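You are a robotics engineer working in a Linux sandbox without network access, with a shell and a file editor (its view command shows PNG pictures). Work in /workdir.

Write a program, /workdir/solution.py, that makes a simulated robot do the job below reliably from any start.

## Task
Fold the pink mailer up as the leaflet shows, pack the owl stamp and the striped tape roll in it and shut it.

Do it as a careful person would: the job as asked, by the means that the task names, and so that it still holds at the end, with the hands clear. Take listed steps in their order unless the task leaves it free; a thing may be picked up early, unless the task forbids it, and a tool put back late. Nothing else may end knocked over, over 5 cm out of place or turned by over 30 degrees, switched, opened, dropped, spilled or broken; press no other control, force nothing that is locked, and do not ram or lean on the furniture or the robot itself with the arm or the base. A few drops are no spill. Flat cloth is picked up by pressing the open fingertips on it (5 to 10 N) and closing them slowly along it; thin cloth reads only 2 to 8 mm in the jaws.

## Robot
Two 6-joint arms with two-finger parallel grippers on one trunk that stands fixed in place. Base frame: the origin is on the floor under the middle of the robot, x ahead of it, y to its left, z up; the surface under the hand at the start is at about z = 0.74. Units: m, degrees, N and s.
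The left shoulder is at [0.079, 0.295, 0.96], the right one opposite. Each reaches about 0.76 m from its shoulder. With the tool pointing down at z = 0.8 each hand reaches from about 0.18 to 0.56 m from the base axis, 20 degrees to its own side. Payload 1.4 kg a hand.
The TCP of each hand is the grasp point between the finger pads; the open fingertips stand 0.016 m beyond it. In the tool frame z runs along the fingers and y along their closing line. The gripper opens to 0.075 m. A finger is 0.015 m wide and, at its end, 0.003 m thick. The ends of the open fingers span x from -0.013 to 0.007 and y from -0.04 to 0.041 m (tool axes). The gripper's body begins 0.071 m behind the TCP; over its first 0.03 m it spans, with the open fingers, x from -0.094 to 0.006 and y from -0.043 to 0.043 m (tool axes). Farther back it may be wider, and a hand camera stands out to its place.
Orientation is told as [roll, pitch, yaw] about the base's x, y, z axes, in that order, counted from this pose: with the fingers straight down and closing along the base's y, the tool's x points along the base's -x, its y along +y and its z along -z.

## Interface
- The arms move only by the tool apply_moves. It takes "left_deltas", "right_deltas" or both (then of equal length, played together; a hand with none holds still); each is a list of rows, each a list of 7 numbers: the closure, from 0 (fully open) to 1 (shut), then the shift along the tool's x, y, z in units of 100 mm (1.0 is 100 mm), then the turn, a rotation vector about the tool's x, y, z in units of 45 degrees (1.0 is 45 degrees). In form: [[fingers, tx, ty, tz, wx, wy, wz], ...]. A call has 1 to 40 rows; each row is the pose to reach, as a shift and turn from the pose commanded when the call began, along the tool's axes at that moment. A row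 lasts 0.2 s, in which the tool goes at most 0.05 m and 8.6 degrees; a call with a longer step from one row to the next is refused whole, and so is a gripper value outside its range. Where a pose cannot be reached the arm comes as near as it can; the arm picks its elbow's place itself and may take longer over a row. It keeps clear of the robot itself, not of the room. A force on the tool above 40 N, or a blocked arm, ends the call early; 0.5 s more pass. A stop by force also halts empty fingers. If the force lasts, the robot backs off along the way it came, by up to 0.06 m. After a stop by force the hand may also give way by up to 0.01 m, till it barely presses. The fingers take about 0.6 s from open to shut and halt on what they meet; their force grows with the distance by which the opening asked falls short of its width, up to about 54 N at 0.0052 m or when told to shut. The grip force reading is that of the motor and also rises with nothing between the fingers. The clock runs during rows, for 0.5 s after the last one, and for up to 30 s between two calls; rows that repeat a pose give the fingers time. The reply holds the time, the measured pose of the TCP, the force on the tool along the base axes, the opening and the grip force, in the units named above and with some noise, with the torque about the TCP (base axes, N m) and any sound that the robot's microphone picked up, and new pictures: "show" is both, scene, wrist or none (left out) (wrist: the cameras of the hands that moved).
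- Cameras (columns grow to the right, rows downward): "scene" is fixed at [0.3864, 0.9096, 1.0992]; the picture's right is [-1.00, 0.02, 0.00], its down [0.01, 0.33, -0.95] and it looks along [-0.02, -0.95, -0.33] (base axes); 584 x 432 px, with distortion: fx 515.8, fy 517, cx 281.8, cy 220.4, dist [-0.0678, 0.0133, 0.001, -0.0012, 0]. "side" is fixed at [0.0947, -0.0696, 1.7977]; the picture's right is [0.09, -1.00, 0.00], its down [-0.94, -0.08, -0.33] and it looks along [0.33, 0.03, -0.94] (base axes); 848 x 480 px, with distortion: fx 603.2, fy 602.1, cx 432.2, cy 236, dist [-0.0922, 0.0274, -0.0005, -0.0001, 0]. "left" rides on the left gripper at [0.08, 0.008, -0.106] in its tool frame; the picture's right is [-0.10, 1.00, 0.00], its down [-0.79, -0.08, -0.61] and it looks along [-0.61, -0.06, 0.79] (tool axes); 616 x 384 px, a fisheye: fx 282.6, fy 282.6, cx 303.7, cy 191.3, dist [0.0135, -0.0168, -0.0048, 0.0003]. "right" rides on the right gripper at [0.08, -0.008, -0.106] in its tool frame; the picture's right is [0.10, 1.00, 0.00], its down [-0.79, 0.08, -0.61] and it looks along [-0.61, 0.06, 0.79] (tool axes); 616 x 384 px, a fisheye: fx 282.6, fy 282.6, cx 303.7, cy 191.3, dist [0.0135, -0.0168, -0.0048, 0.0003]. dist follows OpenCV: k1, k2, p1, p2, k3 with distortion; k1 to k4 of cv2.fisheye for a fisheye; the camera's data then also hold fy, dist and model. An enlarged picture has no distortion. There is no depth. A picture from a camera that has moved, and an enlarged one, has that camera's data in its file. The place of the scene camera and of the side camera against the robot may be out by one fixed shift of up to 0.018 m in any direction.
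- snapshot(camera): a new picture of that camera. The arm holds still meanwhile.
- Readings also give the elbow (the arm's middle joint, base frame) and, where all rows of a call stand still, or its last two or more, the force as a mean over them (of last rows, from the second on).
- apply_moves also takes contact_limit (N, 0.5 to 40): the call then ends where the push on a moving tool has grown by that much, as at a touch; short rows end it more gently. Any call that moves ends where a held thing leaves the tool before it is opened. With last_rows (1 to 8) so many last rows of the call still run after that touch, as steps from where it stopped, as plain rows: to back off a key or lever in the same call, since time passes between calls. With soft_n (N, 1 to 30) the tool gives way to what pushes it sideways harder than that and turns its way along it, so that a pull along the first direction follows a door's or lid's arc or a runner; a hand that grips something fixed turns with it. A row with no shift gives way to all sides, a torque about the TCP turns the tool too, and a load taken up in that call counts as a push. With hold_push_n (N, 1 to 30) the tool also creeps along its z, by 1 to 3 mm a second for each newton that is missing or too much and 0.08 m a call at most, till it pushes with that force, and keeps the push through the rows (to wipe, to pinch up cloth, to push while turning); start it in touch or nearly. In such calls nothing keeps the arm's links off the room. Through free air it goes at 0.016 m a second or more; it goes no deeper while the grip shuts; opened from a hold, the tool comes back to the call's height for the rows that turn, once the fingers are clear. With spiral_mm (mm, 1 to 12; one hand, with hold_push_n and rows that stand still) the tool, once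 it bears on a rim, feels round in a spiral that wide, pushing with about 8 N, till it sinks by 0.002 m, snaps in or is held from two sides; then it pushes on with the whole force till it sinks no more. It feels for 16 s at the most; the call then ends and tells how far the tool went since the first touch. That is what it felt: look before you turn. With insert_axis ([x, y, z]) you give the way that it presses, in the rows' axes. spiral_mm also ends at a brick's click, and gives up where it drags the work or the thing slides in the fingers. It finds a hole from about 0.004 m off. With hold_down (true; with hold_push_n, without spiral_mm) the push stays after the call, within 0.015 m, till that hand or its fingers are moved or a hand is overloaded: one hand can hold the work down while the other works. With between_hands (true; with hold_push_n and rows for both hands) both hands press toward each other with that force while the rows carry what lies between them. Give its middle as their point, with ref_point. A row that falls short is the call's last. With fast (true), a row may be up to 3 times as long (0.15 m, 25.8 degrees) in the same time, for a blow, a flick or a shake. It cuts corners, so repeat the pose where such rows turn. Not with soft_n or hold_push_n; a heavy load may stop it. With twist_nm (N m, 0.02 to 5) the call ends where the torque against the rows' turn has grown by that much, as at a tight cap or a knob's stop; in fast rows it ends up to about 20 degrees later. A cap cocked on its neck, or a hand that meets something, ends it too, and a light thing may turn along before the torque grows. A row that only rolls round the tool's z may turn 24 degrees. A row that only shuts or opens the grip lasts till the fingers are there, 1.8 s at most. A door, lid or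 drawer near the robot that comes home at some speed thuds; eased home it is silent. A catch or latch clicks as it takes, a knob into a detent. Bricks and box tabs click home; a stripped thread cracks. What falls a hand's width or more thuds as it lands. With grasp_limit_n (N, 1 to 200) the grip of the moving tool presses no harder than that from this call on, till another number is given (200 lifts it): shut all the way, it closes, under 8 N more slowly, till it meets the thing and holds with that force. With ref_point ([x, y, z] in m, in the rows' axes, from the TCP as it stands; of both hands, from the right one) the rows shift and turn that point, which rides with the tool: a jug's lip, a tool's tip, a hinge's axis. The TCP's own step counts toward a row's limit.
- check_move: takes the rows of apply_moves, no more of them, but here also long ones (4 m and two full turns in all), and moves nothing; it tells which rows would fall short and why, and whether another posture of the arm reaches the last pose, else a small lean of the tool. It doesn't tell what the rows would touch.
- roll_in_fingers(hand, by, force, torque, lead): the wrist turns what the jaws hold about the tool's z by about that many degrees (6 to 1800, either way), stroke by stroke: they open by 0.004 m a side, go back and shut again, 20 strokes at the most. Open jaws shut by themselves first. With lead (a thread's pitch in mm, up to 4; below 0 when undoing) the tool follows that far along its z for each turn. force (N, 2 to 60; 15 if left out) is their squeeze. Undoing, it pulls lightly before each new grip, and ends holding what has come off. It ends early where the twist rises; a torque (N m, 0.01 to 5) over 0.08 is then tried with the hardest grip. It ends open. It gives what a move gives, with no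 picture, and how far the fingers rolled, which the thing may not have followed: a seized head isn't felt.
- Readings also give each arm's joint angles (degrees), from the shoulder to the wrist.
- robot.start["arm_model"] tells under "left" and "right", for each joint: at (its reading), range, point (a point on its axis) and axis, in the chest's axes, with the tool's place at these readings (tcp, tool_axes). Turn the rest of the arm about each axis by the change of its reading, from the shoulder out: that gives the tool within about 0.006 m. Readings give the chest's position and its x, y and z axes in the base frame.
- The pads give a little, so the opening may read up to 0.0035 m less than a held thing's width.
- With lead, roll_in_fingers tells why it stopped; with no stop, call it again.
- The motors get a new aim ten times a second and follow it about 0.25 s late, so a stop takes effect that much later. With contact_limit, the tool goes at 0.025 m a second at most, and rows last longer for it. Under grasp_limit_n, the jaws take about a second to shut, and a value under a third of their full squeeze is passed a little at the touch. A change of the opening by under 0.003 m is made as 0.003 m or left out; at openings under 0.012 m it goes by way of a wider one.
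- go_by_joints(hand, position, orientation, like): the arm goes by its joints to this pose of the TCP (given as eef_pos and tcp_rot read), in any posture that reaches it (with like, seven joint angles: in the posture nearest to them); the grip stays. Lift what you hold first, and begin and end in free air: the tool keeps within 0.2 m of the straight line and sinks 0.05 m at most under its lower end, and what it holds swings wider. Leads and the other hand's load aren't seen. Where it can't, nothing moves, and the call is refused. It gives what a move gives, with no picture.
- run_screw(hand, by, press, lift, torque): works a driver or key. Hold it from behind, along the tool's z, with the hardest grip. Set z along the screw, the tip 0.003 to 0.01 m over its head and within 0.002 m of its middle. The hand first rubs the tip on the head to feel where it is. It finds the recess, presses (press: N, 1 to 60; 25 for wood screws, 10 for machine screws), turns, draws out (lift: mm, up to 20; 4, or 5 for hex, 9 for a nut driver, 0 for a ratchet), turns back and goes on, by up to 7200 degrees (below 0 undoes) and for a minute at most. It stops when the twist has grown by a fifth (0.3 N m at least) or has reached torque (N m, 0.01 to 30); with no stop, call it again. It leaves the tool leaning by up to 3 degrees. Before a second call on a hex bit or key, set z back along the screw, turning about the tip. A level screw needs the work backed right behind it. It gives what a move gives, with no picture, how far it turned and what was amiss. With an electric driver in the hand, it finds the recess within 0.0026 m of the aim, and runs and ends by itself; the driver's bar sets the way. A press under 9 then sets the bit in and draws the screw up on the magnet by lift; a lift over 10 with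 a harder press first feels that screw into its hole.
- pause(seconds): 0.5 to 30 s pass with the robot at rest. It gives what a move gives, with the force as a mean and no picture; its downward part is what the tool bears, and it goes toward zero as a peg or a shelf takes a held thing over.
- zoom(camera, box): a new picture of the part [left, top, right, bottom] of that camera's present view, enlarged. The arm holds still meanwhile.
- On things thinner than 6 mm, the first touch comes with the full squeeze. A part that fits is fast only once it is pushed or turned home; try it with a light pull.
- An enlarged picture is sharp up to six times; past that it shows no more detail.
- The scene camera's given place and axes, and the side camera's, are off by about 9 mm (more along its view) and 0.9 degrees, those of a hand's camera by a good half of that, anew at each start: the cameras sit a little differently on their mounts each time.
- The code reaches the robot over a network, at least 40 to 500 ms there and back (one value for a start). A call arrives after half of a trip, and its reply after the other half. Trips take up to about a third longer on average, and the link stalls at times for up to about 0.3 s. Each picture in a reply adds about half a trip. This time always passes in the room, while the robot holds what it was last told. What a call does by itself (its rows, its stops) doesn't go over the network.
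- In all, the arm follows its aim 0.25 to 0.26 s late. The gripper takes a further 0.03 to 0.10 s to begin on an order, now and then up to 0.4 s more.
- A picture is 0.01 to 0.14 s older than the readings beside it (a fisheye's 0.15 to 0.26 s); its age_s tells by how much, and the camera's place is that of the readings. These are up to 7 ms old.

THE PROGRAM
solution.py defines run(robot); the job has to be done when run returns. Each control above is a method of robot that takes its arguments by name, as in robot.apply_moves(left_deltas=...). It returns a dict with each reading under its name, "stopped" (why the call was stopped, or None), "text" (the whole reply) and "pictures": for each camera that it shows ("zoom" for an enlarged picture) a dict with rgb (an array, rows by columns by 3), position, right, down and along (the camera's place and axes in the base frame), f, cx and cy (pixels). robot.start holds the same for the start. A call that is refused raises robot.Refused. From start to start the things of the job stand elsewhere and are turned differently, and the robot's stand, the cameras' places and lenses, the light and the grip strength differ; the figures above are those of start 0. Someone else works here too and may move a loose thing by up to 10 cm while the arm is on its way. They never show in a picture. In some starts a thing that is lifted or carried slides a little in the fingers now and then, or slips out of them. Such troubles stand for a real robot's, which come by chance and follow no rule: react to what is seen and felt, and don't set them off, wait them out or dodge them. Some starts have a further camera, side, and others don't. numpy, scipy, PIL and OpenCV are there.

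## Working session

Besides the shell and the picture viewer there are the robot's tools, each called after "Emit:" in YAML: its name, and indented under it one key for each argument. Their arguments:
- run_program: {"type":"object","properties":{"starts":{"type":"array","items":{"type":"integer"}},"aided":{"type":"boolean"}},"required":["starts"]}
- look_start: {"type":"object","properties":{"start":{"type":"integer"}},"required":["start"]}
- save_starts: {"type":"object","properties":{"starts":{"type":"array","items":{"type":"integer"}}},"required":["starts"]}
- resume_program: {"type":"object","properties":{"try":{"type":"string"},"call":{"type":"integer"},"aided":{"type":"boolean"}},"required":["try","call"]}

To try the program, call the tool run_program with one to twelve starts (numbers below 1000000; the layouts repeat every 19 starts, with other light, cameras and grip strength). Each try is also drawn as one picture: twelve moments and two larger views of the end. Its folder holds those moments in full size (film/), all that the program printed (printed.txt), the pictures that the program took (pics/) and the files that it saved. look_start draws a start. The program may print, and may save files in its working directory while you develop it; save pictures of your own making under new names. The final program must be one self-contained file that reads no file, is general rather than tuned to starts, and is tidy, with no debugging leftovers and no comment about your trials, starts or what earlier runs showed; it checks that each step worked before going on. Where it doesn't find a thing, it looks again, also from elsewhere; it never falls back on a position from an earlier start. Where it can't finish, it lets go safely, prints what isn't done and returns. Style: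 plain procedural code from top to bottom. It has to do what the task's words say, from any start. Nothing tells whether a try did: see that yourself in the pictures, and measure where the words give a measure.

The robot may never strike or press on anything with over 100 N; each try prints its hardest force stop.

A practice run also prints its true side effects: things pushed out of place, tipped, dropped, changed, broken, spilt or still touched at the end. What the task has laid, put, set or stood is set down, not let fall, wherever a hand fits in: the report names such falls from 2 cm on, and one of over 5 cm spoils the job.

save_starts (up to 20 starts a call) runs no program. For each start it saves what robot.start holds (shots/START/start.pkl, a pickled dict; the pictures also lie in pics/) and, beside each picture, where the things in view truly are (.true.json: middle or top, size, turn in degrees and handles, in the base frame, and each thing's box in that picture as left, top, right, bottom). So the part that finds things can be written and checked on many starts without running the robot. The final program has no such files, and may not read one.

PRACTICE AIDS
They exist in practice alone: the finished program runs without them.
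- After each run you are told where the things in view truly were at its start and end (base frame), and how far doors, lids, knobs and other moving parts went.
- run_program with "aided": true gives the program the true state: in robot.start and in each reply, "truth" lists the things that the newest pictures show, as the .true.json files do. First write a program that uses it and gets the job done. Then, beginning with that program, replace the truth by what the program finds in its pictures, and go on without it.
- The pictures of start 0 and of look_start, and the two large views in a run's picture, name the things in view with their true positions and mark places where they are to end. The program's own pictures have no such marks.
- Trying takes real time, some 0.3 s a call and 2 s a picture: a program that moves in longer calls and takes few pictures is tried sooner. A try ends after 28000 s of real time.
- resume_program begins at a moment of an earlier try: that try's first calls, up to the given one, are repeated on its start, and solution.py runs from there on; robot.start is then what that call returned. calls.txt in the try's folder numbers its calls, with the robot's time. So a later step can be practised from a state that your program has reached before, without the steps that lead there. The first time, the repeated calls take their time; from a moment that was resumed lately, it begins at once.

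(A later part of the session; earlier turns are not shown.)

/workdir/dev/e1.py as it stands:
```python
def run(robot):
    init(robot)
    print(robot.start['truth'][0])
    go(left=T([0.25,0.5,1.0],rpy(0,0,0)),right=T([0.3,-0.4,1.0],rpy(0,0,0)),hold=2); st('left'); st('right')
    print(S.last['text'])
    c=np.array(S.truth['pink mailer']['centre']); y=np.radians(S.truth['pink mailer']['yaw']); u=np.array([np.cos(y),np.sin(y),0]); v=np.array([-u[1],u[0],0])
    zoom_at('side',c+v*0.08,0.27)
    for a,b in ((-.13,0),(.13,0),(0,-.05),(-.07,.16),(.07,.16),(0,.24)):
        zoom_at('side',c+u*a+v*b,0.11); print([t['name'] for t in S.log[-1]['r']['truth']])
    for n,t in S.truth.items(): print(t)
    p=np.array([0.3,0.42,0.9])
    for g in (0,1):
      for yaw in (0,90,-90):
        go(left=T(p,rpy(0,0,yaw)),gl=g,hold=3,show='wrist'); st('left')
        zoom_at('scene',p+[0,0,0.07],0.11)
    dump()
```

```bash
cd /workdir/dev/n; sed -n 1,330p ops.py
```

```text
# ---------------------------------------------------------------- handling the card

CARD = 2 * HALF
CREASE_STIFFNESS = 1.9
LEANS = range(-30, 41, 10)
PARKED = {'left': np.array([-80, -5, 85, 80, 90, -85.]), 'right': np.array([-32, -5, 85, 80, 90, -85.])}


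def park(h):
    travel(h, PARKED[h], 0.)


def look(*cameras, **where):
    return observe([picture(name, **where) for name in cameras if name in HANDS or name in S.fixed])


def approach(o):
    """Brings a hand to the first waypoint of an option, has it look from there and lays the waypoints out anew."""
    other = OTHER[o.hand]
    go_line(o)  #D
    if not S.holding[other] and arm_room(o.balls, balls_now(other)[:1]) < 0.03:
        park(other)
    travel(o.hand, o.ways[0])
    look(o.hand)
    o.ways = o.again()[0] or o.ways


def crease(name):
    """A flap's hinge, the way it points when unfolded, the way it rises and its axis, in the mailer's frame."""
    p = PANELS[name]
    M = panel_frames(np.eye(4), S.angles)[p.parent]
    return apply(M, p.hinge), M[:3, :3] @ p.out, M[:3, 2], M[:3, :3] @ p.axis


def kept(angle):
    """The fold that a crease keeps after it was bent this far."""
    return 0.575 * max(angle - 9, 0)


def moment(name, angle):
    """What it takes to hold a crease at this angle."""
    if name == 'front wall':
        return 0.22 * ramp(angle - S.angles[name], 0, 12)
    return CREASE_STIFFNESS * PANELS[name].width * np.radians(max(0, angle - max(S.angles[name], kept(angle))))


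def grip_for(gap):
    return float(np.clip(1 - gap / (2 * HALF_OPEN), 0, 1))


def press_ways(spot, across, grip, sign, lean, force):
    """Two fingertips come down on flat card and press it."""
    R = frame(rot(across, lean) @ -UP, sign * np.cross(across, UP))
    tip = corner(R, -UP) * [1, 0, 1]
    ways = [way(spot + z * UP, R, grip, tip) for z in (0.05, 0.012, CARD)]
    return ways + [pushing(ways[-1], -force * UP)], abs(lean) * 1e-4


def clamp_ways(name, spot, sign, lean, force, most=180):
    """The fingers take an upright panel by its faces, from above, and press it down."""
    hinge, out, up, axis = crease(name)
    along, normal = rot(axis, S.angles[name]) @ out, rot(axis, S.angles[name]) @ up
    R = frame(rot(normal, lean) @ -along, sign * axis)
    place = hinge + spot + (PANELS[name].length - 0.023) * along
    ways = [way(place + z * along, R, 0.55) for z in (0.05, 0.034, 0)] + [way(place, R, 1.), way(place, R, 1., force=-force * along)]
    back = rot(axis, min(0, most - S.angles[name]))
    return ways + [way(hinge + back @ (place - hinge), back @ R, 1., force=-force * along - 0.4 * min(8, max(0, S.angles[name] - most)) * normal)], abs(lean) * 1.2e-4


def clamps(name, spots, force, *swept, most=180):
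    return options(clamp_ways, product([name], spots, (1, -1), range(-60, 61, 15), [force], [most]), obstacles([name], *swept), card_points([name]))


def hold(o):
    approach(o)
    settle(o.hand, o.ways[1], 0.002)
    follow(0.005, rest=1, **{o.hand: o.ways[2:]})
    S.holding[o.hand] = o.ways[-2::-1]
    line('hold', o.hand, o.ways[1].point)  #D


def let_go(h):
    ways, S.holding[h] = S.holding[h], None
    follow(0.01, **{h: ways})


def carry_ways(name, spot, sign, lean, path):
    ways, cost = clamp_ways(name, spot, sign, lean, 0)
    held, path = ways[3], [np.linalg.inv(S.box) @ M for M in path]

    def at(M, w):
        return way(apply(M @ w.pose, w.point), M[:3, :3] @ w.pose[:3, :3], w.grip)

    return ways[:4] + [at(M, held) for M in path] + [at(path[-1], w) for w in ways[2::-1]], cost


def carry(handles, places):
    """Slides the mailer through some places by an upright panel."""
    path, found = [S.box], []
    for place in places:
        begin, n = path[-1], 1 + int(np.divide(apart(path[-1], place), [0.02, 8]).max())
        path += [blend(begin, place, (i + 1) / n) for i in range(n)]
    for name, spot in handles:
        near = obstacles([name])
        for o in options(carry_ways, product([name], [spot], (1, -1), range(-30, 31, 15), [path]), obstacles(PANELS)):
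            o.room = min(o.room, thing_room(o.balls[:4], near, PAST_TIPS) + 0.006)
            found.append(o)
    o = best(found)
    approach(o)
    h, ways = o.hand, o.ways
    settle(h, ways[1], 0.002)
    follow(0.006, rest=1, **{h: ways[2:4]})
    before = true_pose(h)
    follow(0.008, 3, **{h: ways[4:-3]})
    settle(h, ways[-4], 0.003)
    after = true_pose(h)
    line('carried', h, TIP)  #D
    follow(0.01, **{h: ways[-3:]})
    R = rotv(logr(after[:3, :3] @ before[:3, :3].T) * UP)
    S.box = T((apply(after, TIP) - R @ apply(before, TIP)) * [1, 1, 0], R) @ S.box
    print('  box by hand', S.box[:2, 3].round(3), np.degrees(logr(S.box[:3, :3]))[2].round(1))  #D
    S.tb = tbox()  #D
    loosen(0.006, 3)
    look(h, 'scene')


def flip_ways(name, spot, sign, lean, behind, turn=45, press=17):
    hinge, out, _, axis = crease(name)
    span = PANELS[name].length + behind
    grip = grip_for(span + 0.005)
    R = rot(axis, -np.degrees(CARD / span) - 0.5) @ frame(rot(out, lean) @ -UP, sign * axis)
    finger = -np.sign(R[:, 1] @ out)
    tip = np.array([corner(R, -UP)[0], finger * HALF_OPEN * (1 - grip), 0.016])
    place = hinge + spot - behind * out + HALF * UP
    ways = [way(place + z * UP, R, grip, tip) for z in (0.06, 0.005, -0.003)]
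    ways.append(way(place + 0.25 * span * out - 0.002 * UP, R, grip, tip - 0.25 * span * finger * V, -press * UP))
    tip = tip * [1, 0, 1] + finger * (span / 2 + 0.001) * V
    ways += [way(place - 0.001 * out, rot(axis, a) @ R, grip, tip, -press * UP) for a in np.linspace(3, turn, 8)]
    return ways + [shifted(ways[-1], 0.04 * (UP - ways[-1].pose[:3, 2]))], abs(lean) * 1e-4


def flip(name, spots, behind=0.008, squeeze=11):
    """One finger presses behind a flat flap's crease, the other grips its edge, and the hand tips the flap up."""
    o = best(options(flip_ways, product([name], spots, (1, -1), LEANS, [behind]), obstacles()))
    approach(o)
    h, ways = o.hand, o.ways
    settle(h, ways[1])
    follow(0.003, rest=1, **{h: ways[2]})
    follow(0.005, rest=1, **{h: ways[3]})
    line('press', h, ways[1].point, h, ways[1].point * [1, -1, 1])  #D
    for w in ways[3:-1]:
        w.grip += 0.25
    follow(rest=1, limit=squeeze, **{h: ways[3]})
    follow(0.01, 3, **{h: ways[4:-1]})
    line('turn', h, ways[4].point)  #D
    R, wide = ways[-2].pose[:3, :3], min(S.last[h + '_opening'] / 2 + 0.004, HALF_OPEN)
    tip = ways[-2].point * [1, 0, 1] + np.sign(ways[-2].point[1]) * wide * V
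    free = way(in_box(h, tip - np.sign(tip[1]) * 0.004 * V), R, grip_for(2 * wide), tip)
    follow(rest=1, limit=200, **{h: pushing(free, -6 * UP)})
    follow(**{h: [shifted(free, z * UP) for z in (0.015, 0.06)]})
    line('off', h, tip)  #D


def sweep_ways(name, spot, tilt, lean, roll, end):
    """The shut fingers get under a raised flap, lift its edge with their side and push it over with their tip."""
    hinge, out, up, axis = crease(name)
    length, begin = PANELS[name].length, S.angles[name]
    R = frame(-up - np.tan(np.radians(tilt)) * out + np.tan(np.radians(lean)) * axis, -out) @ rot(UP, roll)
    tip = corner(np.eye(3), R.T @ rot(axis, 90 - tilt) @ up)
    shank = unit(np.array([0.0065 if tip[0] > 0.004 else tip[0] * 1.2, tip[1] * 2.2, 0]) - tip)
    rise = R @ shank
    steep = np.degrees(np.arctan2(rise @ up, rise @ out))
    floor = 0.002 + (R @ (tip - corner(R, -up))) @ up
    ways = []
    for a in np.linspace(begin, end, 2 + int((end - begin) / 8)):
        along, normal = rot(axis, a) @ out, rot(axis, a) @ up
        if a < steep:
            deep = np.clip((length * along @ up - floor) / (rise @ up), 0.003, 0.013)
            point, radius, push = tip + shank * deep, length, rot(axis, steep) @ up
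        else:
            point, radius, push = corner(R, normal), length - 0.013, normal
        ways.append(way(hinge + spot + radius * along - HALF * normal, R, 1., point, moment(name, a) / radius * push / (push @ normal)))
    ways = [shifted(ways[0], 0.02 * out + 0.035 * up), shifted(ways[0], 0.015 * out + 0.002 * up), *ways]
    return ways if steep < 70 else None, steep * 2e-4 + abs(lean) * 1e-4


def plan_sweep(name, spots, end, holds):
    choices = product([name], spots, (25, 35, 45), range(-30, 31, 15), range(-90, 91, 30), [end])
    swept = [card_points(carried(name), **{name: a}) for a in (70, 100, 130, 150, 165)]
    return best(options(sweep_ways, choices, obstacles(carried(name))),
                options(press_ways, [(*spot, sign, lean, 17) for spot, sign, lean in product(holds, (1, -1), range(-20, 21, 10))], obstacles((), *swept)))


def sweep(name, spots, end, holds):
    """Folds a raised flap far over while the other hand holds the blank down."""
    o, helper = plan_sweep(name, spots, end, holds)
    hold(helper)
    approach(o)
    h, ways = o.hand, o.ways
    settle(h, ways[1], 0.0015)
    track(h, ways[2:])
    if name == 'front wall':  #D
        hinge, out, up, axis = crease(name)  #D
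        w = ways[-1]; at = apply(w.pose, w.point) - hinge  #D
        for a in (5, 10, 15, 20, 25, 29):  #D
            follow(0.004, rest=1, **{h: way(hinge + rot(axis, a) @ at, w.pose[:3, :3], 1., w.point, min(12, 5 + a) * unit(-up - 0.35 * out))})  #D
            line('hard %s' % np.round((hinge + rot(axis, a) @ at) * 1000), h, w.point, helper.hand, TIP); print('    ', S.last[h + '_wrist_force'], S.last[helper.hand + '_wrist_force'])  #D
            if np.linalg.norm(push(h)) > 26: break  #D
        for _ in range(2):  #D
            note(S.robot.pause(seconds=15)); line('wait', h, w.point)  #D
    S.trim[h] *= 0
    back = [pushing(w, w.force * t) for w, t in zip(ways[::-1], np.linspace(1, 0, 1 + int((end - kept(end) + 12) / 8)))]
    hinge, out, up, axis = crease(name)
    follow(0.008, **{h: back + [shifted(back[-1], 0.015 * out + 0.01 * up), shifted(back[-1], 0.03 * out + 0.06 * up)]})
    expect(name, kept(end), 8)
    line('back', h, TIP)  #D
    let_go(helper.hand)
    look(h, 'scene')


def curl_ways(name, spot, radius, sign, lean):
    """One open finger takes a flap round its upright crease; then both pinch it against the panel that it hangs on."""
    hinge, out, up, axis = crease(name)
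    rising = axis * np.sign(axis @ UP)
    c, s = cs(lean)
    R = frame(-c * rising - s * out, sign * (c * out - s * rising))
    finger, ways = np.sign(R[:, 1] @ up), []
    ahead = R.T @ -out * 0.018 * np.tan(np.radians(max(0, 41 - lean))) * (sign > 0)
    for a in [*np.arange(S.angles[name], 150, 12), 158]:
        along, normal = rot(axis, a) @ out, rot(axis, a) @ up
        place = hinge + spot * rising + radius * along - HALF * normal
        grip = grip_for(radius + 0.018 if a < 100 else (place - hinge) @ up + HALF + 0.003 * ramp(a, 140, 100))
        push = moment(name, a) / radius * normal
        ways.append(way(place, R, grip, corner(R, normal, grip, finger) + ahead * ramp(a, 0, 25), push if a < 100 else (push @ out) * out))
    ways.append(way(hinge + spot * rising - radius * out + 0.003 * up, R, 1., corner(R, -out) * [1, 0, 1] + ahead))
    behind = shifted(ways[0], (0.018 * cs(min(S.angles[name], 0))[1] - 0.011) * up)
    return [shifted(behind, -0.03 * R[:, 2] - 0.015 * up), shifted(behind, -0.015 * R[:, 2] - 0.005 * up), behind, *ways], 0.3 * np.linalg.norm(ahead)


def plan_curl(name, spot, radius, held, holds, force):
    choices = [(name, spot, radius, sign, lean) for sign, lean in product((1, -1), range(0, 91, 15))]
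    swept = [card_points([name], **{name: a}) for a in (45, 90, 135, 172)]
    touched = [name, PANELS[name].parent, held]
    return best(options(curl_ways, choices, obstacles(touched), np.concatenate([card_points(touched), *swept])), clamps(held, holds, force, *swept, most=84 if held == 'front wall' else 180))


def curl(name, spot, radius, held, holds, force):
    """Folds a flap on an upright panel right over while the other hand steadies the panel."""
    o, helper = plan_curl(name, spot, radius, held, holds, force)
    hold(helper)
    look(helper.hand, 'scene')
    approach(o)
    h, ways = o.hand, o.ways
    follow(0.01, **{h: ways[1]})
    settle(h, ways[2], 0.002)
    track(h, ways[3:-1])
    follow(0.005, rest=3, **{h: ways[-1]})
    line('pinched', h, ways[-1].point, helper.hand, TIP)  #D
    S.trim[h] *= 0
    back = [pushing(w, NO_FORCE) for w in ways[-2:8:-1]]
    follow(0.008, **{h: back + [shifted(back[-1], -0.07 * back[-1].pose[:3, 2])]})
    expect(name, 100, 8)
    let_go(helper.hand)
    look(h, 'scene')


def raise_ways(side, lean, fold, end, press=9):
    """The hand takes a back ear and turns the back wall up by it."""
    ear = side + ' back ear'
    hinge, out, up, axis = crease(ear)
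    along, back = rot(axis, fold) @ out, np.cross(up, U)
    c, s = cs(lean)
    R = frame(-c * along - s * back, -back)
    place = hinge + 0.076 * back + 0.024 * along
    free = rot(axis, S.angles[ear]) @ out
    ways = [way(hinge + 0.076 * back + r * free, R, 0.5) for r in (0.07, 0.056)] + [way(place, R, 0.5), way(place, R, 1.)]
    hinge, out, up, axis = crease('back wall')
    for a in np.linspace(S.angles['back wall'], end, 10)[1:]:
        turn = rot(axis, a - S.angles['back wall'])
        pose = T(hinge - turn @ hinge, turn) @ ways[3].pose
        lever = np.interp(a, [50, 87], [0.06, moment('back wall', 87) / press])
        at = hinge + SIDE[side] * 0.085 * U - lever * V
        ways.append(way(at, pose[:3, :3], 1., apply(np.linalg.inv(pose), at), -moment('back wall', a) / lever * UP))
    return ways, 0.


def raisings(side, leans, end):
    moving = carried('back wall')
    found = options(raise_ways, product([side], leans, (100, 88, 76), [end]), obstacles(moving))
    raised = cKDTree(card_points(moving, **{'back wall': end}))
    for o in found:
        o.room = min(o.room, thing_room(o.balls[-1:], raised, PAST_HAND))
    return found


def raise_wall(o, end):
    approach(o)
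    h, ways = o.hand, o.ways
    settle(h, ways[1], 0.002)
    follow(0.005, rest=1, **{h: ways[2:4]})
    line('clamped', h, TIP)  #D
    follow(0.008, 3, rest=1, **{h: ways[4:]})
    line('raised %s' % np.round(apply(ways[-1].pose, TIP) * 1000), h, TIP)  #D
    expect('back wall', end, 4)


def free_ear(h):
    """Opens a hand where it stands and draws it back along its fingers."""
    S.trim[h] *= 0
    here = np.linalg.inv(S.box) @ true_pose(h)
    free = way(apply(here, TIP), here[:3, :3], S.grip[h])
    follow(0.005, **{h: free})
    free.grip = 0.5
    follow(0.008, **{h: [free, free, shifted(free, -0.035 * here[:3, 2]), shifted(free, -0.05 * here[:3, 2] + 0.01 * UP)]})
    S.holding[h] = None


def side_panels(side):
    return [side + k for k in (' outer wall', ' wall top', ' inner wall')]


# Stages of rolling a side: steps, the three folds, the finger's place on the inner wall, its push and the hand's tilt.
ROLL = [(2, 2, 9, 36, 0.047, 1.5, 45), (5, 48, 10, 36, 0.047, 1.2, 24), (4, 88, 3, 21, 0.008, 1.8, 20), (2, 92, 15, 36, 0.008, 9, 15),
        (6, 91, 102, 38, 0.010, 10, 9), (2, 90, 70, 27, 0.014, 4, 15), (2, 88, 64, 25, 0.05, 1.5, 15), (2, 90, 88, 32, 0.052, 2.8, 3),
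        (3, 90, 96, 61, 0.054, 2.8, -6), (2, 90, 79, 89, 0.054, 0, -3), (2, 90, 70, 110, 0.054, 0, 0)]
SCRAPE = 5
DOUBLE_WALL = (0.0098, 0.0094, 0.0101, 0.009)
```

```bash
cd /workdir/dev/n; sed -n 330,503p ops.py; cat e1.py plans.py dbg.py rs.py
```

```text
def side_ways(side, spot, sign, lean, steepest):
    """One finger lifts a side flap and takes it over the ears; the other comes down outside, and both pinch the double wall."""
    names, (outer, _, inner) = side_panels(side), [PANELS[k] for k in side_panels(side)]
    out, axis = outer.out, outer.axis
    upright, ways = frame(rot(out, lean) @ -UP, sign * axis), []
    finger = -np.sign(upright[:, 1] @ out)
    stages = [np.array([*[S.angles[k] for k in names], 0.047, 0, 45])]
    for steps, *stage in ROLL:
        stages += list(np.linspace(stages[-1], stage, steps + 1)[1:])
    for *folds, radius, force, tilt in stages:
        M, total = panel_frames(np.eye(4), {**S.angles, **dict(zip(names, folds))})[names[2]], sum(folds)
        R, normal = rot(axis, -min(tilt, steepest)) @ upright, M[:3, 2]
        edge, shank = apply(M, inner.hinge + spot + inner.length * out - HALF * UP), unit([0, 0.2 * finger, -1])
        if R @ shank @ normal > 0 and total < 90:
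            floor = 0.002 + R @ (corner(R, normal) - corner(R, -UP)) @ UP
            place, along = edge, shank * np.clip((edge[2] - floor) / (R @ shank)[2], 0.003, inner.length - radius)
        else:
            place, along = edge - (inner.length - radius) * M[:3, :3] @ out, 0
        grip = grip_for((outer.hinge - place) @ out / abs(R[:, 1] @ out) + np.interp(total, [185, 205, 250, 270], [0.01, 0.003, 0.002, 0.002]))
        ways.append(way(place, R, grip, corner(R, normal, grip, finger) + along, force * (normal if total < 180 else normal * UP)))
    ways[-1].grip = grip_for(DOUBLE_WALL[0])
    ways.append(pushing(ways[-1], -9 * UP))
    return [shifted(ways[0], 0.02 * out + 0.035 * UP), shifted(ways[0], 0.018 * out + 0.002 * UP), *ways], abs(lean) * 5e-5


def side_options(side, **angles):
    choices = product([side], [k * V for k in (-0.028, -0.014, 0, 0.014)], (1, -1), range(-30, 31, 10), (30, 45))
    things = obstacles(side_panels(side) + [side + ' front ear', side + ' back ear'], **angles)
    return options(side_ways, choices, things)


def roll_side(o):
    approach(o)
    h, ways = o.hand, o.ways
    settle(h, ways[1], 0.0015)
    track(h, ways[2:-SCRAPE], 0.004)
    S.trim[h] *= 0.3
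    S.clicks = 0
    for w in ways[-SCRAPE:-1]:
        follow(0.004, 3, rest=1, **{h: w})
        line('scrape %s g%.1f' % (np.round(apply(w.pose, w.point) * 1000), S.last[h + '_grasp_force']), h, w.point)  #D
    seat_tab(h, ways[-1].pose[:3, :3])


def seat_tab(h, R):
    """The fingers slide down the loosely pinched double wall till its tab clicks into the slot."""
    S.trim[h] *= 0
    flat, low = in_box(h) * [1, 1, 0], corner(R, -UP)
    for i, gap in enumerate(DOUBLE_WALL):
        if i or in_box(h, low)[2] < 0.014:
            top = way(flat + 0.028 * UP, R, grip_for(0.016))
            follow(0.006, **{h: [way(in_box(h), R, top.grip), top]})
            follow(rest=2, **{h: way(flat + 0.028 * UP, R, grip_for(gap))})
        begin = in_box(h)[2]
        for force in (4, 7, 10, 13):
            follow(0.004, rest=1, **{h: way(flat + (begin - 0.007) * UP, R, grip_for(gap), force=-force * UP)})
            line('slide %.1f %d g%.1f' % (gap * 1000, force, S.last[h + '_grasp_force']), h, TIP)  #D
            if in_box(h)[2] < begin - 0.007:
                break
        follow(0.01, **{h: way(in_box(h), R, grip_for(gap), force=-2 * UP)})
        if S.clicks:
            break
    free = way(in_box(h), R, grip_for(0.024))
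    follow(0.01, **{h: [free, free, shifted(free, 0.075 * UP)]})


def top_presses(side):
    spots = [SIDE[side] * 0.083 * U + k * V + 0.064 * UP for k in (-0.025, 0, 0.02)]
    return options(press_ways, product(spots, [V], [0.75], (1, -1), (-10, 0, 10), [15]), obstacles(side_panels(side)))


def press_top(side):
    o = best(top_presses(side))
    hold(o)
    let_go(o.hand)
    for name in side_panels(side):
        expect(name, 90, 1)


def bend_ways(spot, sign, lean, turn, end=128):
    """The hand takes the tuck flap and turns it over, bearing down on the lid; it opens, and one finger presses the flap on."""
    ways, cost = clamp_ways('tuck flap', spot, sign, lean, 0)
    hinge, out, up, axis = crease('tuck flap')
    fold = apply(np.linalg.inv(ways[3].pose), hinge + spot)
    ways, held = ways[:4], ways[3].pose[:3, :3]
    for a in np.linspace(S.angles['tuck flap'], turn, 8):
        R = rot(axis, a - S.angles['tuck flap']) @ held
        ways.append(way(hinge + spot, R, 1., fold, -5 * out - min(a / 20, 1) * up))
    finger, grip = -np.sign(held[:, 1] @ up), grip_for(0.04)
    for a in np.linspace(turn + 4, end, 6):
        along, normal = rot(axis, a) @ out, rot(axis, a) @ up
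        tip = corner(R, -(rot(axis, turn) @ out), grip, finger) * [1, 0, 1] + finger * 0.02 * V
        ways.append(way(hinge + spot + np.interp(a, [turn, end], [0.034, 0.042]) * along - HALF * normal, R, grip, tip, -4 * out - up))
    back = [pushing(w, NO_FORCE) for w in ways[-2:-7:-1]]
    return ways + back + [shifted(back[-1], 0.05 * up + 0.02 * out)], cost + (90 - turn) * 3e-4


def plan_bend():
    return best(options(bend_ways, product([k * U for k in (-0.04, 0, 0.04)], (1, -1), range(-60, 61, 15), (60, 75)), obstacles(['tuck flap'])))


# Stages of tucking in: the lid's and the tuck flap's folds, and the hand's push down and back.
TUCK = [(88, 0, 6, 0), (87, 14, 14, 0), (86, 28, 15, 1), (85, 42, 15, 3), (83, 56, 12, 4), (80, 72, 7, 4), (73, 88, 3.5, 4), (64, 102, 2, 3),
        (52, 119, 2, 2), (59, 117, 3, 1), (66, 114, 4, 0)]


def tuck_ways(spot, sign, lean):
    """Two fingertips bend the tuck flap over the front wall, pinch it into a roof with the lid and lead it in."""
    upright, ways = frame(rot(V, lean) @ -UP, sign * U), []
    finger = np.sign(upright[:, 1] @ V)

    def on_back(lid, tuck, name, v):
        return apply(panel_frames(np.eye(4), {**S.angles, 'lid': lid + 90 - S.angles['back wall'], 'tuck flap': tuck})[name], spot + v * V)

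    def tips(place, tilt, gap, force, which=finger):
        R = rot(U, tilt) @ upright
        return way(place, R, grip_for(gap), [corner(R, -UP)[0], which * gap / 2, 0.016], force)

    for lid in np.linspace(S.angles['lid'], 80, 4):
        ways.append(tips(on_back(lid, S.angles['tuck flap'], 'tuck flap', np.interp(lid, [45, 80], [0.26, 0.2495])), -10, 0.072, NO_FORCE, -finger))
    for lid, tuck, down, back in TUCK:
        span = on_back(lid, tuck, 'lid', 0.1755) - on_back(lid, tuck, 'tuck flap', 0.2495)
        ways.append(tips(on_back(lid, tuck, 'lid', 0.1755), np.degrees(np.arctan2(span @ UP, span @ V)), np.linalg.norm(span) - 0.002, back * V - down * UP))
    for lid, tilt in ((72, 0), (80, -10), (86, -12), (92, -12)):
        ways.append(tips(on_back(lid, 0, 'lid', 0.1755), tilt, 0.05, -7 * UP))
    return [shifted(ways[0], -0.03 * ways[0].pose[:3, 2]), shifted(ways[0], -0.012 * ways[0].pose[:3, 2]), *ways], abs(lean) * 1e-4


def block_ways(spot, tilt, lean, roll):
    """The shut fingers stand against the back wall."""
    R = rot(V, lean) @ rot(U, -tilt) @ frame(-UP, V) @ rot(UP, roll)
    stand = way(spot + 0.054 * V + 0.04 * UP, R, 1., corner(R, -V))
    return [shifted(stand, 0.02 * V - 0.04 * R[:, 2]), shifted(stand, 0.012 * V), stand, stand], 0.


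def plan_tuck():
    lids = [card_points(carried('lid'), lid=a) for a in (60, 90)]
    pairs = [(options(tuck_ways, product([spot], (1, -1), range(-30, 31, 15)), obstacles(carried('lid') + ['front wall'])),
              options(block_ways, product([spot], (15, 30, 45), range(-60, 61, 30), range(0, 360, 90)), obstacles((), *lids))) for spot in (0 * U,)]
    return best(*pairs[0])


def lower_lid():
    o = plan_lower()
    approach(o)
    h, ways = o.hand, o.ways
    settle(h, ways[1], 0.002)
    for w in ways[2:]:
        follow(0.008, 3, **{h: w})
        line('low %s' % np.round(apply(w.pose, w.point) * 1000), h, w.point)  #D
    follow(0.01, **{h: [pushing(w, NO_FORCE) for w in ways[-2:-7:-1]] + [shifted(ways[-6], 0.05 * UP)]})
    expect('lid', kept(86), 6)
    look(h, 'scene')


def tuck_in():
    o, helper = plan_tuck()
    hold(helper)
    approach(o)
    h, ways = o.hand, o.ways
    settle(h, ways[1], 0.002)
    for w in ways[2:]:
        follow(0.004, 3, **{h: w, helper.hand: pushing(helper.ways[-1], -w.force * V)})
        line('tuck %s' % np.round(apply(w.pose, w.point) * 1000), h, w.point, helper.hand, helper.ways[-1].point)  #D
        retrim(h, w, 0.5, 2.5)
    S.trim[h] *= 0
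    follow(0.01, **{h: [pushing(ways[-1], NO_FORCE), shifted(ways[-1], 0.06 * UP)]})
    line('off', h, TIP)  #D
    let_go(helper.hand)
    expect('lid', 90, 6)
    expect('tuck flap', 90, 6)
    look(h, 'scene')
def first():
    for h in HANDS: park(h)
    look('left','right','scene')
def place(x,y,yaw,handles=[('left back ear',EAR*V)]): carry(handles,[T([x,y,TABLE],rot(UP,yaw))])
WALL=[('front wall',k*U) for k in (-.04,-.025,.025,.04)]
def r1(side):
    swept=[card_points(carried('back wall'),**{'back wall':a}) for a in (30,60)]
    spots=[(-SIDE[side]*0.12*U+v*V,a,0.6,sign,lean,6) for v in (-.02,0.02) for a in (U,V) for sign in (1,-1) for lean in LEANS]
    o,helper=best(raisings(side,(5,20,35),60),options(press_ways,spots,obstacles((),*swept)))
    hold(helper); raise_wall(o,60); h=o.hand
    follow(0.008,3,**{h:o.ways[-2:7:-1]}); line('down',h,TIP); free_ear(h); expect('back wall',25,5); look(h,'scene')
def r2(side):
    R=raisings(side,(44,50,56),87); a=S.angles['back wall']; S.angles['back wall']=87
    w,o=best(side_options(OTHER[side]),R); S.angles['back wall']=a
    raise_wall(o,87); S.holding[o.hand]=True; let_go(w.hand); look(o.hand,'scene'); S.next=(w.hand,w.again.args)
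def s1():
    h,args=S.next; o=options(side_ways,[('left',-0.014*V,-1,-25,30)],obstacles(PANELS),hands=[h])[0]; roll_side(o); look(h,'scene')
def seat():
    h=S.next[0]; here=np.linalg.inv(S.box)@true_pose(h); S.trim[h]*=0; R=here[:3,:3]; at=in_box(h)
    for gap in (0.0105,0.0098):
        follow(0.006,**{h:[way(at,R,grip_for(0.016)),way(at*[1,1,0]+0.03*UP,R,grip_for(0.016))]})
        follow(0.004,rest=2,**{h:way(at*[1,1,0]+0.03*UP,R,grip_for(gap))}); line('loose g%.1f'%S.last[h+'_grasp_force'],h,TIP)
        for f in (4,8,12,15):
            follow(0.004,rest=1,**{h:way(at*[1,1,0]+0.02*UP,R,grip_for(gap),force=-f*UP)}); line('slide %d g%.1f'%(f,S.last[h+'_grasp_force']),h,TIP)
            if in_box(h)[2]<0.02: break
        follow(0.01,**{h:way(in_box(h),R,grip_for(gap),force=-2*UP)})
        follow(0.004,rest=1,**{h:way(in_box(h),R,grip_for(0.016))}); line('eased',h,TIP)
def top(side):
    for k,a in zip(side_panels(side),(90,75,105)): expect(k,a,2)
    spots=[(SIDE[side]*0.083*U+v*V+0.064*UP,V,0.75,sign,lean,15) for v in (-.02,0) for sign in (1,-1) for lean in (0,)]
    o=best(options(press_ways,spots,obstacles(side_panels(side)),hands=[S.next[0]])); print(arm_room(o.balls,balls_now(OTHER[o.hand])[:1])); hold(o); let_go(o.hand); line('pressed',o.hand,TIP)
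def rel():
    h=S.next[0]; here=np.linalg.inv(S.box)@true_pose(h)
    for g in (0.7,): follow(rest=1,**{h:way(apply(here,TIP),here[:3,:3],g)}); line('open',h,TIP)
    follow(0.01,**{h:way(apply(here,TIP)+0.075*UP,here[:3,:3],0.7)}); line('up',h,TIP)
    look(h,'scene')
def rel2():
    h=OTHER[S.next[0]]; free_ear(h); look(h,'scene')
def s2(side):
    o,helper=best(side_options(side),side_holds(OTHER[side])); hold(helper); roll_side(o); let_go(helper.hand); [expect(k,a,2) for k,a in zip(side_panels(side),(90,80,100))]; look(o.hand,'scene')
STEPS=[('first',first),('s2',None),
 ('place',lambda:place(.42,.10,-115)),
 ('fsw',lambda:sweep(*FRONT)),
 ('lea',lambda:curl(*ear_args('left'))),
 ('rea',lambda:curl(*ear_args('right'))),
 ('r1',lambda:r1('right')),
 ('r2',lambda:r2('right')),
 ('sd1',s1),('seat',None),('seat2',seat),('rel',rel),('top',lambda:top('left')),('rel2',rel2),('mv2',lambda:place(.385,.09,-92,WALL)),('sd2',lambda:s2('right')),('top2',lambda:press_top('right')),
 ('lwi',lambda:curl(*wing_args('left'))),('rwi',lambda:curl(*wing_args('right'))),
 ('mv3',lambda:place(.38,.09,-115,WALL)),('ben',lambda:bend_tuck()),('tuk',tuck_in),
]
def tuck1():
    o=best(options(tuck_ways,product([0*U,.03*U],(1,-1),range(-30,31,15)),obstacles(carried('lid')+['front wall'])))
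    approach(o); h,ways=o.hand,o.ways; settle(h,ways[1],0.002)
    for w in ways[2:]:
        w=pushing(w,w.force*UP); follow(0.004,3,**{h:w}); line('tuck %s'%np.round(apply(w.pose,w.point)*1000),h,w.point); retrim(h,w,0.5,2.5)
    S.trim[h]*=0; follow(0.01,**{h:[pushing(ways[-1],NO_FORCE),shifted(ways[-1],0.06*UP)]}); line('off',h,TIP)
STEPS[-1]=('tuk',tuck1)
EAR=0.0775
def ear_holds(s): return [(-s*u*U+0.083*V,a,0.6) for u in (0.,0.03) for a in (U,V)]
FRONT=('front wall',[k*U for k in (-.045,-.025,.025,.045)],134,[(u*U+0.032*V,U,0.6) for u in (-.04,0,.04)])
def ear_args(side): return (side+' front ear',0.0856,0.033,'front wall',[-SIDE[side]*k*U for k in (.022,.04)],12)
def wing_args(side): return (side+' lid wing',0.1745,0.038,'tuck flap',[-SIDE[side]*k*U for k in (0,.02,.04)],2)
def side_holds(done):
    outer=done+' outer wall'
    return clamps('front wall',[SIDE[done]*k*U for k in (.02,.045)],10)+options(clamp_ways,product([outer],[k*V for k in (-.02,0,.02)],(1,-1),range(-60,61,15),[10]),obstacles(side_panels(done)+[done+' front ear',done+' back ear']))


# ---------------------------------------------------------------- DEBUG
import pickle, time, base64, zlib
np.set_printoptions(formatter={'all':lambda x:'%g'%x},linewidth=200)
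class D: said={}; marks={}; log={}; truth={}; k=0; cheat=True; calls=0; pics=True
_note=note
def note(r):
    _note(r); D.calls+=1
    for t in r.get('truth') or []: D.truth[t['name']]=t
    D.log[D.calls]=dict(r={k:v for k,v in r.items()},state=state())
    msg=[x for x in r['text'].split('\n') if not re.match(r'(time_s|stops so far|left_|right_|chest|(left|right) joints allow|zoom|picture|a new|the picture)',x)]
    if any(msg) and 'left_eef_pos' in r and not r.get('pictures'): print('   MSG',D.calls,[m[:170] for m in msg])
    return r
def state(): return pickle.dumps({k:v for k,v in vars(S).items() if k not in ('robot','last','fixed','arm')})
def dump(): pickle.dump(D.log,open('log.pkl','wb')); pickle.dump(D.marks,open('marks.pkl','wb'))
def tang(): return {k:D.truth['pink mailer '+k]['now'] for k in HINGES if 'pink mailer '+k in D.truth}
def tbox():
    t=D.truth['pink mailer']; return T([*t['centre'][:2],TABLE],rot(UP,t['yaw']))
def short(k): return ''.join(w[0] for w in k.split())
def push(h):
    q=joints(h); M,ax,pt=fk(h,q); dq=np.radians(ik(h,S.command[h])[0]-ik(h,reading(h))[0])
    J=np.cross(ax[0],apply(M[0],TIP)-pt[0]); w=1/np.array([.5,.5,.5,.1,.1,.1])
    return S.box[:3,:3].T@np.linalg.lstsq(J*w[:,None],STIFFNESS*dq*w,rcond=None)[0]
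def line(tag,*hp):
    s='%d %s t%.0f'%(D.calls,tag,S.last['time_s'])
    for h,p in zip(hp[::2],hp[1::2]): s+=' %s%s F%s o%.1f'%(h[0],np.round(in_box(h,p)*1000,1),np.round(push(h),1),S.last[h+'_opening']*1000)
    if 'pink mailer' in D.truth:
        t=D.truth['pink mailer']; s+=' box %.0f,%.0f,%g,%g'%(t['centre'][0]*1000,t['centre'][1]*1000,t['yaw'],t['tilt'])
    now=tang(); every='MARK' in tag
    print(s,*['%s=%g'%(short(k),a) for k,a in now.items() if (abs(a)>0.9 if every else abs(a-D.said.get(k,0))>0.45)]); D.said.update({k:a for k,a in now.items() if every or abs(a-D.said.get(k,0))>0.45})
def draw(v,k=2):
    im=cv2.resize(v.pic['rgb'][:,:,::-1],None,fx=k,fy=k,interpolation=cv2.INTER_CUBIC); e=visible_edges(v,S.box,S.angles)
    if len(e.at):
        off,w=match_edges(v,e,3)
        for q,o,ww in zip(e.at,off,w): cv2.circle(im,tuple(((q+0.5)*k-0.5).round().astype(int)),1,(0,255,0) if ww>0 and abs(o)<1.5 else (255,0,0),-1)
    return im
def cheat():
    for k,a in tang().items():
        if abs(a-S.angles[k])>1: expect(k,a,1)
    e=np.linalg.inv(getattr(S,'tb',tbox()))@tbox(); S.tb=tbox()
    if apart(e,np.eye(4))[0]>0.006 or apart(e,np.eye(4))[1]>3: print('   box moved',np.round(e[:2,3]*1000,1),round(apart(e,np.eye(4))[1],1)); S.box=S.box@e; loosen(.003,1)
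_observe=observe
def observe(views,*a,**kw):
    if D.cheat and D.truth: cheat()
    s=_observe(views,*a,**kw)
    if D.pics:
        for v in views: cv2.imwrite('v%03d_%s.jpg'%(D.calls,v.name),draw(v,2 if v.name in HANDS else 1))
    ta=tang(); bad=['%s:%.0f/%g'%(short(k),S.angles[k],ta[k]) for k in ta if abs(S.angles[k]-ta[k])>2.5]
    line('see %s %.2f %s'%(','.join(v.name for v in views),s,' '.join(bad)))
    return s
def begin(robot):
    if 'SAVED' in globals():
        S.robot=robot; vars(S).update(pickle.loads(zlib.decompress(base64.b64decode(SAVED)))); S.fixed=S.fixed_meta; S.arm=S.arm_saved; D.truth=S.truth_saved; D.calls=SAVED_CALL-1; note(robot.start); return
    set_up(robot); S.box=np.eye(4); D.calls=-1; note(robot.start); S.arm_saved=S.arm
    S.fixed_meta={k:{**p,'rgb':np.zeros((*p['rgb'].shape[:2],0),np.uint8)} for k,p in S.fixed.items()}
    S.box=tbox(); S.room_points=np.array([[2.,0,0]])
    vs=[view_of(k,p,robot.start) for k,p in robot.start['pictures'].items()]
    observe([v for v in vs if v.name not in HANDS],(20,14,9,6,4,3))
    observe([v for v in vs if v.name in HANDS],(30,24,14,9,6,4,3))
def mark(name):
    S.truth_saved=D.truth; D.marks[name]=(D.calls,state()); del S.truth_saved; line('== MARK '+name+' cpu%.0f'%time.process_time())
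def run(robot):
    begin(robot); names=[k for k,_ in STEPS]
    first=names.index(SAVED_MARK)+1 if 'SAVED' in globals() else 0
    try:
        for k,f in STEPS[first:]:
            f(); mark(k)
            if k==globals().get('STOP'): break
    except Trouble as e: print('TROUBLE',e)
    finally: dump()
def go_line(o):
    print('  go',o.hand,'room %.0f/%.0f'%(o.room*1000,S.room*1000),aims(o.hand,o.ways)[0][2].round(),o.again.func.__name__,*[a if isinstance(a,str) else np.round(a,3) for a in o.again.args if not isinstance(a,list)])
# usage: rs.py exp.py [RUN mark] [stop]  -> builds solution.py (optionally for resume)
import sys,pickle,glob,zlib,base64,subprocess
a=sys.argv[1:]; subprocess.run(['./mk.sh',a[0]],cwd='/workdir/dev/n',check=True); add=''
if len(a)>=3 and a[1]!='-':
    d=sorted(glob.glob('/workdir/runs/'+a[1]+'*'))[-1]; c,s=pickle.load(open(d+'/marks.pkl','rb'))[a[2]]
    log=pickle.load(open(d+'/log.pkl','rb')); st=pickle.loads(s)
    last=[log[k]['r'] for k in sorted(log) if k<=c and 'left_eef_pos' in log[k]['r']]
    if last: st['last']={k:v for k,v in last[-1].items() if k not in('pictures','truth')}
    open('/tmp/resume_from','w').write(d)
    add+='SAVED=%r\nSAVED_CALL=%d\nSAVED_MARK=%r\n'%(base64.b64encode(zlib.compress(pickle.dumps(st))),c,a[2]); print(d.split('/')[-1],'call',c)
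if len(a)>=4: add+='STOP=%r\n'%a[3]
open('/workdir/solution.py','a').write(add)
```

```bash
cd /workdir; ls runs | tail -8; ls runs/042*/ | head -50; tail -30 runs/042*/printed.txt; cat dev/n/vis.py
```

```text
039_start6
040_start6
041_start6
042_start6
043_start6
044_start6
045_start6
046_start6
calls.txt
film
film.png
log.pkl
marks.pkl
pics
printed.txt
solution.py
v501_right.jpg
v514_right.jpg
v514_scene.jpg
v517_left.jpg
  go right room 23/23 [56 60 57 64 89 -32] carry_ways front wall [0.04 0 0] -1 0
501 see right 0.47  t1047 box 373,108,-91,0 fw=90.4 bw=90.4 tf=0.5 lfe=89.6 lbe=89.7 low=89.6 lwt=90.1 liw=89.1 llw=93.2 rfe=89.5 rbe=89.5 row=89.6 rwt=94.5 riw=84.9 rlw=93.5
511 carried t1062 r[30 -65.7 47.7] F[-0.5 0.5 -6] o2.5 box 370,93,-114,1
  box by hand [0.38 0.089] -115.0
514 see right,scene 0.59  t1064 box 370,93,-114,0
514 == MARK mv3 cpu2 t1064 box 370,93,-114,0 fw=90.2 bw=90.4 lfe=89.5 lbe=89.7 low=89.6 lwt=90.1 liw=89.3 llw=93.2 rfe=89.5 rbe=89.5 row=89.6 rwt=94.4 riw=84.9 rlw=93.4
  go left room 60/60 [29 6 115 9 93 3] lower_ways [-0.03 -0 -0] 180 0
517 see left 0.86  t1085 box 370,93,-114,0
522 t [-30 72 204] t1092 l[-30.2 67.5 197.3] F[-0.7 -2.1 2.5] o0.0 box 370,93,-114,0 l=3.4
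523 t [-30 50 202] t1094 l[-30.3 49 198.5] F[-0.7 -2.1 3] o0.0 box 356,98,-111,0 tf=1.3
524 t [-30 31 194] t1095 l[-30.8 33.5 197.6] F[-0.7 -2 2.1] o0.0 box 355,100,-110,0 bw=91.1 l=7.3 tf=2.1
525 t [-30 16 181] t1097 l[-30 24.1 194.8] F[-0.7 -1.6 -0.3] o0.0 box 355,100,-110,0 l=10.7 tf=4.1
TROUBLE the left hand is held up


# ---------------------------------------------------------------- pictures

def given_pose(pic):
    return T(pic['position'], Rot.from_matrix(np.c_[pic['right'], pic['down'], pic['along']]).as_matrix())


def project(pic, camera, points):
    X = (np.atleast_2d(points) - camera[:3, 3]) @ camera[:3, :3]
    if pic.get('model') == 'fisheye':
        r = np.hypot(X[:, 0], X[:, 1])
        angle = np.arctan2(r, X[:, 2])
        x, y = X[:, :2].T * angle * np.polyval([*pic['dist'][::-1], 1], angle ** 2) / np.maximum(r, 1e-9)
    else:
        x, y = X[:, :2].T / np.maximum(X[:, 2], 1e-3)
        if 'dist' in pic:
            (k1, k2, p1, p2, k3), (x, y) = pic['dist'], np.clip([x, y], -1.5, 1.5)
            r2 = x * x + y * y
            s = np.polyval([k3, k2, k1, 1], r2)
            x, y = x * s + 2 * p1 * x * y + p2 * (r2 + 2 * x * x), y * s + p1 * (r2 + 2 * y * y) + 2 * p2 * x * y
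    return np.c_[pic['cx'] + pic['f'] * x, pic['cy'] + pic.get('fy', pic['f']) * y]


def edge_normals(pic, camera, points, along):
    """Pixels of edge points, the edges' normals there, and how the pixels move with the points."""
    at = project(pic, camera, points)
    slopes = np.stack([(project(pic, camera, points + 1e-5 * e) - at) / 1e-5 for e in np.eye(3)], 2)
    t = np.einsum('nij,nj->ni', slopes, along)
    return at, np.c_[t[:, 1], -t[:, 0]] / (np.linalg.norm(t, axis=1)[:, None] + 1e-9), slopes


def sample(image, xy, how=cv2.INTER_LINEAR):
    xy = xy.astype(np.float32)
    return cv2.remap(image, xy[..., 0], xy[..., 1], how, borderMode=cv2.BORDER_REPLICATE)


def covered(frames, eye, points, own, reach=0.995, grow=0.002):
    """Which sight lines from the eye pass through a panel other than their own."""
    hit = np.zeros(len(points), bool)
    for i, (name, p) in enumerate(PANELS.items()):
        M = frames[name]
        e, X = (eye - M[:3, 3]) @ M[:3, :3], (points - M[:3, 3]) @ M[:3, :3]
        t = (HALF - e[2]) / (X[:, 2] - e[2] + 1e-12)
        Q = e[:2] + t[:, None] * (X[:, :2] - e[:2])
        hit |= ((Q @ p.normals.T - p.limits).max(1) < grow) & (t > 0) & (t < reach) & (own != i)
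    return hit


def behind_arms(view, points):
    """Which points the arms hide from a camera."""
    eye = view.camera[:3, 3]
    sight = points - eye
    far = np.linalg.norm(sight, axis=1)[:, None]
    B, r = view.arms - eye, np.tile(BALL_RADII, 2)
    ahead = sight / far @ B.T
    return ((np.sum(B * B, 1) - ahead ** 2 < r * r) & (ahead > r + 0.06) & (ahead < far)).any(1)


def visible_edges(view, box, angles, panels=None):
    frames, eye = panel_frames(box, angles), view.camera[:3, 3]
    M = np.array(list(frames.values()))[EDGE_PANEL]
    P, along, normal = np.einsum('nij,nj->ni', M[:, :3, :3], EDGE_POINTS) + M[:, :3, 3], np.einsum('nij,nj->ni', M[:, :3, :3], EDGE_ALONG), M[:, :3, 2]
    sight = (eye - P) / np.linalg.norm(eye - P, axis=1)[:, None]
    facing = np.sum(sight * normal, 1)
    P += normal * np.sign(facing)[:, None] * HALF
    fold = np.array([0, *[angles[k] for k in HINGES]])[EDGE_CREASE]
    at = project(view.pic, view.camera, P)
    keep = (np.abs(facing) > 0.12) & ((EDGE_CREASE == 0) | (fold > 50) & (facing < 0)) & (sight @ view.camera[:3, 2] < -0.3)
    keep &= ((at > 3) & (at < np.array(view.pic['rgb'].shape[1::-1]) - 4)).all(1)
    i = np.flatnonzero(keep if panels is None else keep & panels[EDGE_PANEL])
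    i = i[~covered(frames, eye, P[i], EDGE_PANEL[i]) & ~behind_arms(view, P[i])]
    P, out = P[i], np.cross(along[i], normal[i])
    at, n, slopes = edge_normals(view.pic, view.camera, P, along[i])
    n *= np.sign(np.einsum('ni,nij,nj->n', n, slopes, out))[:, None]
    return SimpleNamespace(points=P, at=at, normal=n, slopes=slopes, panel=EDGE_PANEL[i], crease=EDGE_CREASE[i] > 0, frames=frames,
                           free=~covered(frames, eye, P + out * 0.006, EDGE_PANEL[i], 10, 0.001))


def features(pic):
    """Brightness, blueness, how pink a pixel is, and whether it shows the robot."""
    plain = 'dist' in pic
    im = cv2.GaussianBlur(pic['rgb'].astype(np.float32), (0, 0), 0.7 if plain else 1.2)
    logs = np.log(im + 6)
    red, blue = logs[..., 0] - logs[..., 1], logs[..., 2] - logs[..., 1]
    pink = ramp(blue, -0.2, -0.08) * np.maximum(ramp(red, 0.1, 0.16), ramp(im[..., 0], 235, 247)) * ramp(red, 0.85, 0.7) * ramp(im[..., 0], 60, 85)
    dark = ((im[..., 0] < 110) & (red < 0.24) & (blue > -0.17)).astype(np.uint8)
    dark = cv2.dilate(cv2.morphologyEx(dark, cv2.MORPH_OPEN, np.ones((5, 5) if plain else (9, 9), np.uint8)), np.ones((7, 7), np.uint8))
    return np.dstack([logs.mean(2), blue, pink, dark]).astype(np.float32)


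def ramp(x, low, high):
    return np.clip((x - low) / (high - low), 0, 1)


def match_edges(view, e, reach, outline_only=False):
    """Offset along each edge's normal to the likeliest border of a pink face, and its weight."""
    s, along = np.arange(-reach - 4, reach + 4.01, 0.5), np.c_[-e.normal[:, 1], e.normal[:, 0]]
    strips = sum(sample(view.features, (e.at + k * along)[:, None] + s[:, None] * e.normal[:, None]) for k in (-1.2, 0, 1.2)) / 3

    def at(k):
        return strips[:, 8 + k:strips.shape[1] - 8 + k]

    change, s = at(2) - at(-2), s[8:-8]
    step = np.hypot(change[..., 0], 1.5 * change[..., 1])
    peak = np.pad((step[:, 1:-1] >= step[:, :-2]) & (step[:, 1:-1] > step[:, 2:]), ((0, 0), (1, 1)))
    score = peak * ramp(step, 0.04, 0.16) * np.minimum(at(-4), at(-7))[..., 2] * (np.maximum(at(0), at(4))[..., 3] < 0.3)
    score = score * np.where(e.free[:, None], 1 - 0.8 * np.maximum(at(5), at(8))[..., 2], 0. if outline_only else 1.)
    score *= np.exp(-0.5 * (s / (0.7 * reach)) ** 2)
    k, row = np.clip(score.argmax(1), 1, len(s) - 2), np.arange(len(score))
    a, b, c = step[row, k - 1], step[row, k], step[row, k + 1]
    return s[k] + 0.5 * np.clip(0.5 * (a - c) / np.minimum(a - 2 * b + c, -1e-6), -1, 1), score[row, k] * (score[row, k] > 0.12)


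FINGER_OUTLINE = np.array([(6.5, 19.57, -40), (6.5, 13.33, -25), (6.5, 7.83, -12), (6.5, 6.34, -5), (6.5, 5.53, 0), (6.5, 4.06, 8), (6.5, 3.01, 14),
                           (6.5, 2.55, 16), (6.5, 0, 16), (-4.56, 0, 16), (-11.84, 0, 8), (-18.36, 0, 0), (-24.85, 0, -10), (-31.31, 0, -20)]) / 1000


def find_mount(h, reply):
    """Where a hand's camera sits on its tool, from the outline of the open fingers, and how much of it fits."""
    pic = reply['pictures'][h]
    given = np.linalg.inv(reading(h, reply)) @ given_pose(pic)
    P, along = [], []
    for s in (-1, 1):
        outline = (FINGER_OUTLINE + HALF_OPEN * V) * [1, s, 1]
        for a, b, n in zip(outline, outline[1:], [5, 5, 4, 3, 4, 4, 1, 2, 3, 3, 3, 3, 3]):
            P += [a + (b - a) * t for t in (np.arange(n) + 0.5) / n]
            along += [(a - b) * s] * n
    P, red = np.array(P), cv2.GaussianBlur(pic['rgb'][..., 0].astype(np.float32), (0, 0), 0.7)
    prior, x, mount = np.diag(np.repeat([0.004, 0.006], 3) ** -2), np.zeros(6), given
    for reach in (20, 14, 10, 6, 4, 3, 3):
        at, normal, slopes = edge_normals(pic, mount, P, np.array(along))
        s = np.arange(-reach - 1, reach + 1.01, 0.25)
        strips = sample(red, at[:, None] + s[:, None] * normal[:, None], cv2.INTER_CUBIC)
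        step = (strips[:, 8:] - strips[:, :-8]) * (strips[:, :-8] < 140)
        offset, found = s[4:-4][step.argmax(1)], step.max(1) > 25
        g = np.einsum('ni,nij->nj', normal, slopes)
        J, dx = -np.c_[g, np.cross(P - mount[:3, 3], g)], np.zeros(6)
        for i in range(6):
            w = found / (1 + ((offset - J @ dx) / max(0.6, reach / 4 * (3 - i))) ** 2)
            dx = np.linalg.solve(J.T @ (J * w[:, None]) + prior, J.T @ (w * offset) - prior @ x)
        x += dx
        mount = nudged(given, x)
    return mount, np.mean(found & (np.abs(offset - J @ dx) < 0.7))


def nudged(M, x):
    return T(M[:3, 3] + x[:3], rotv(x[3:6]) @ M[:3, :3])
```

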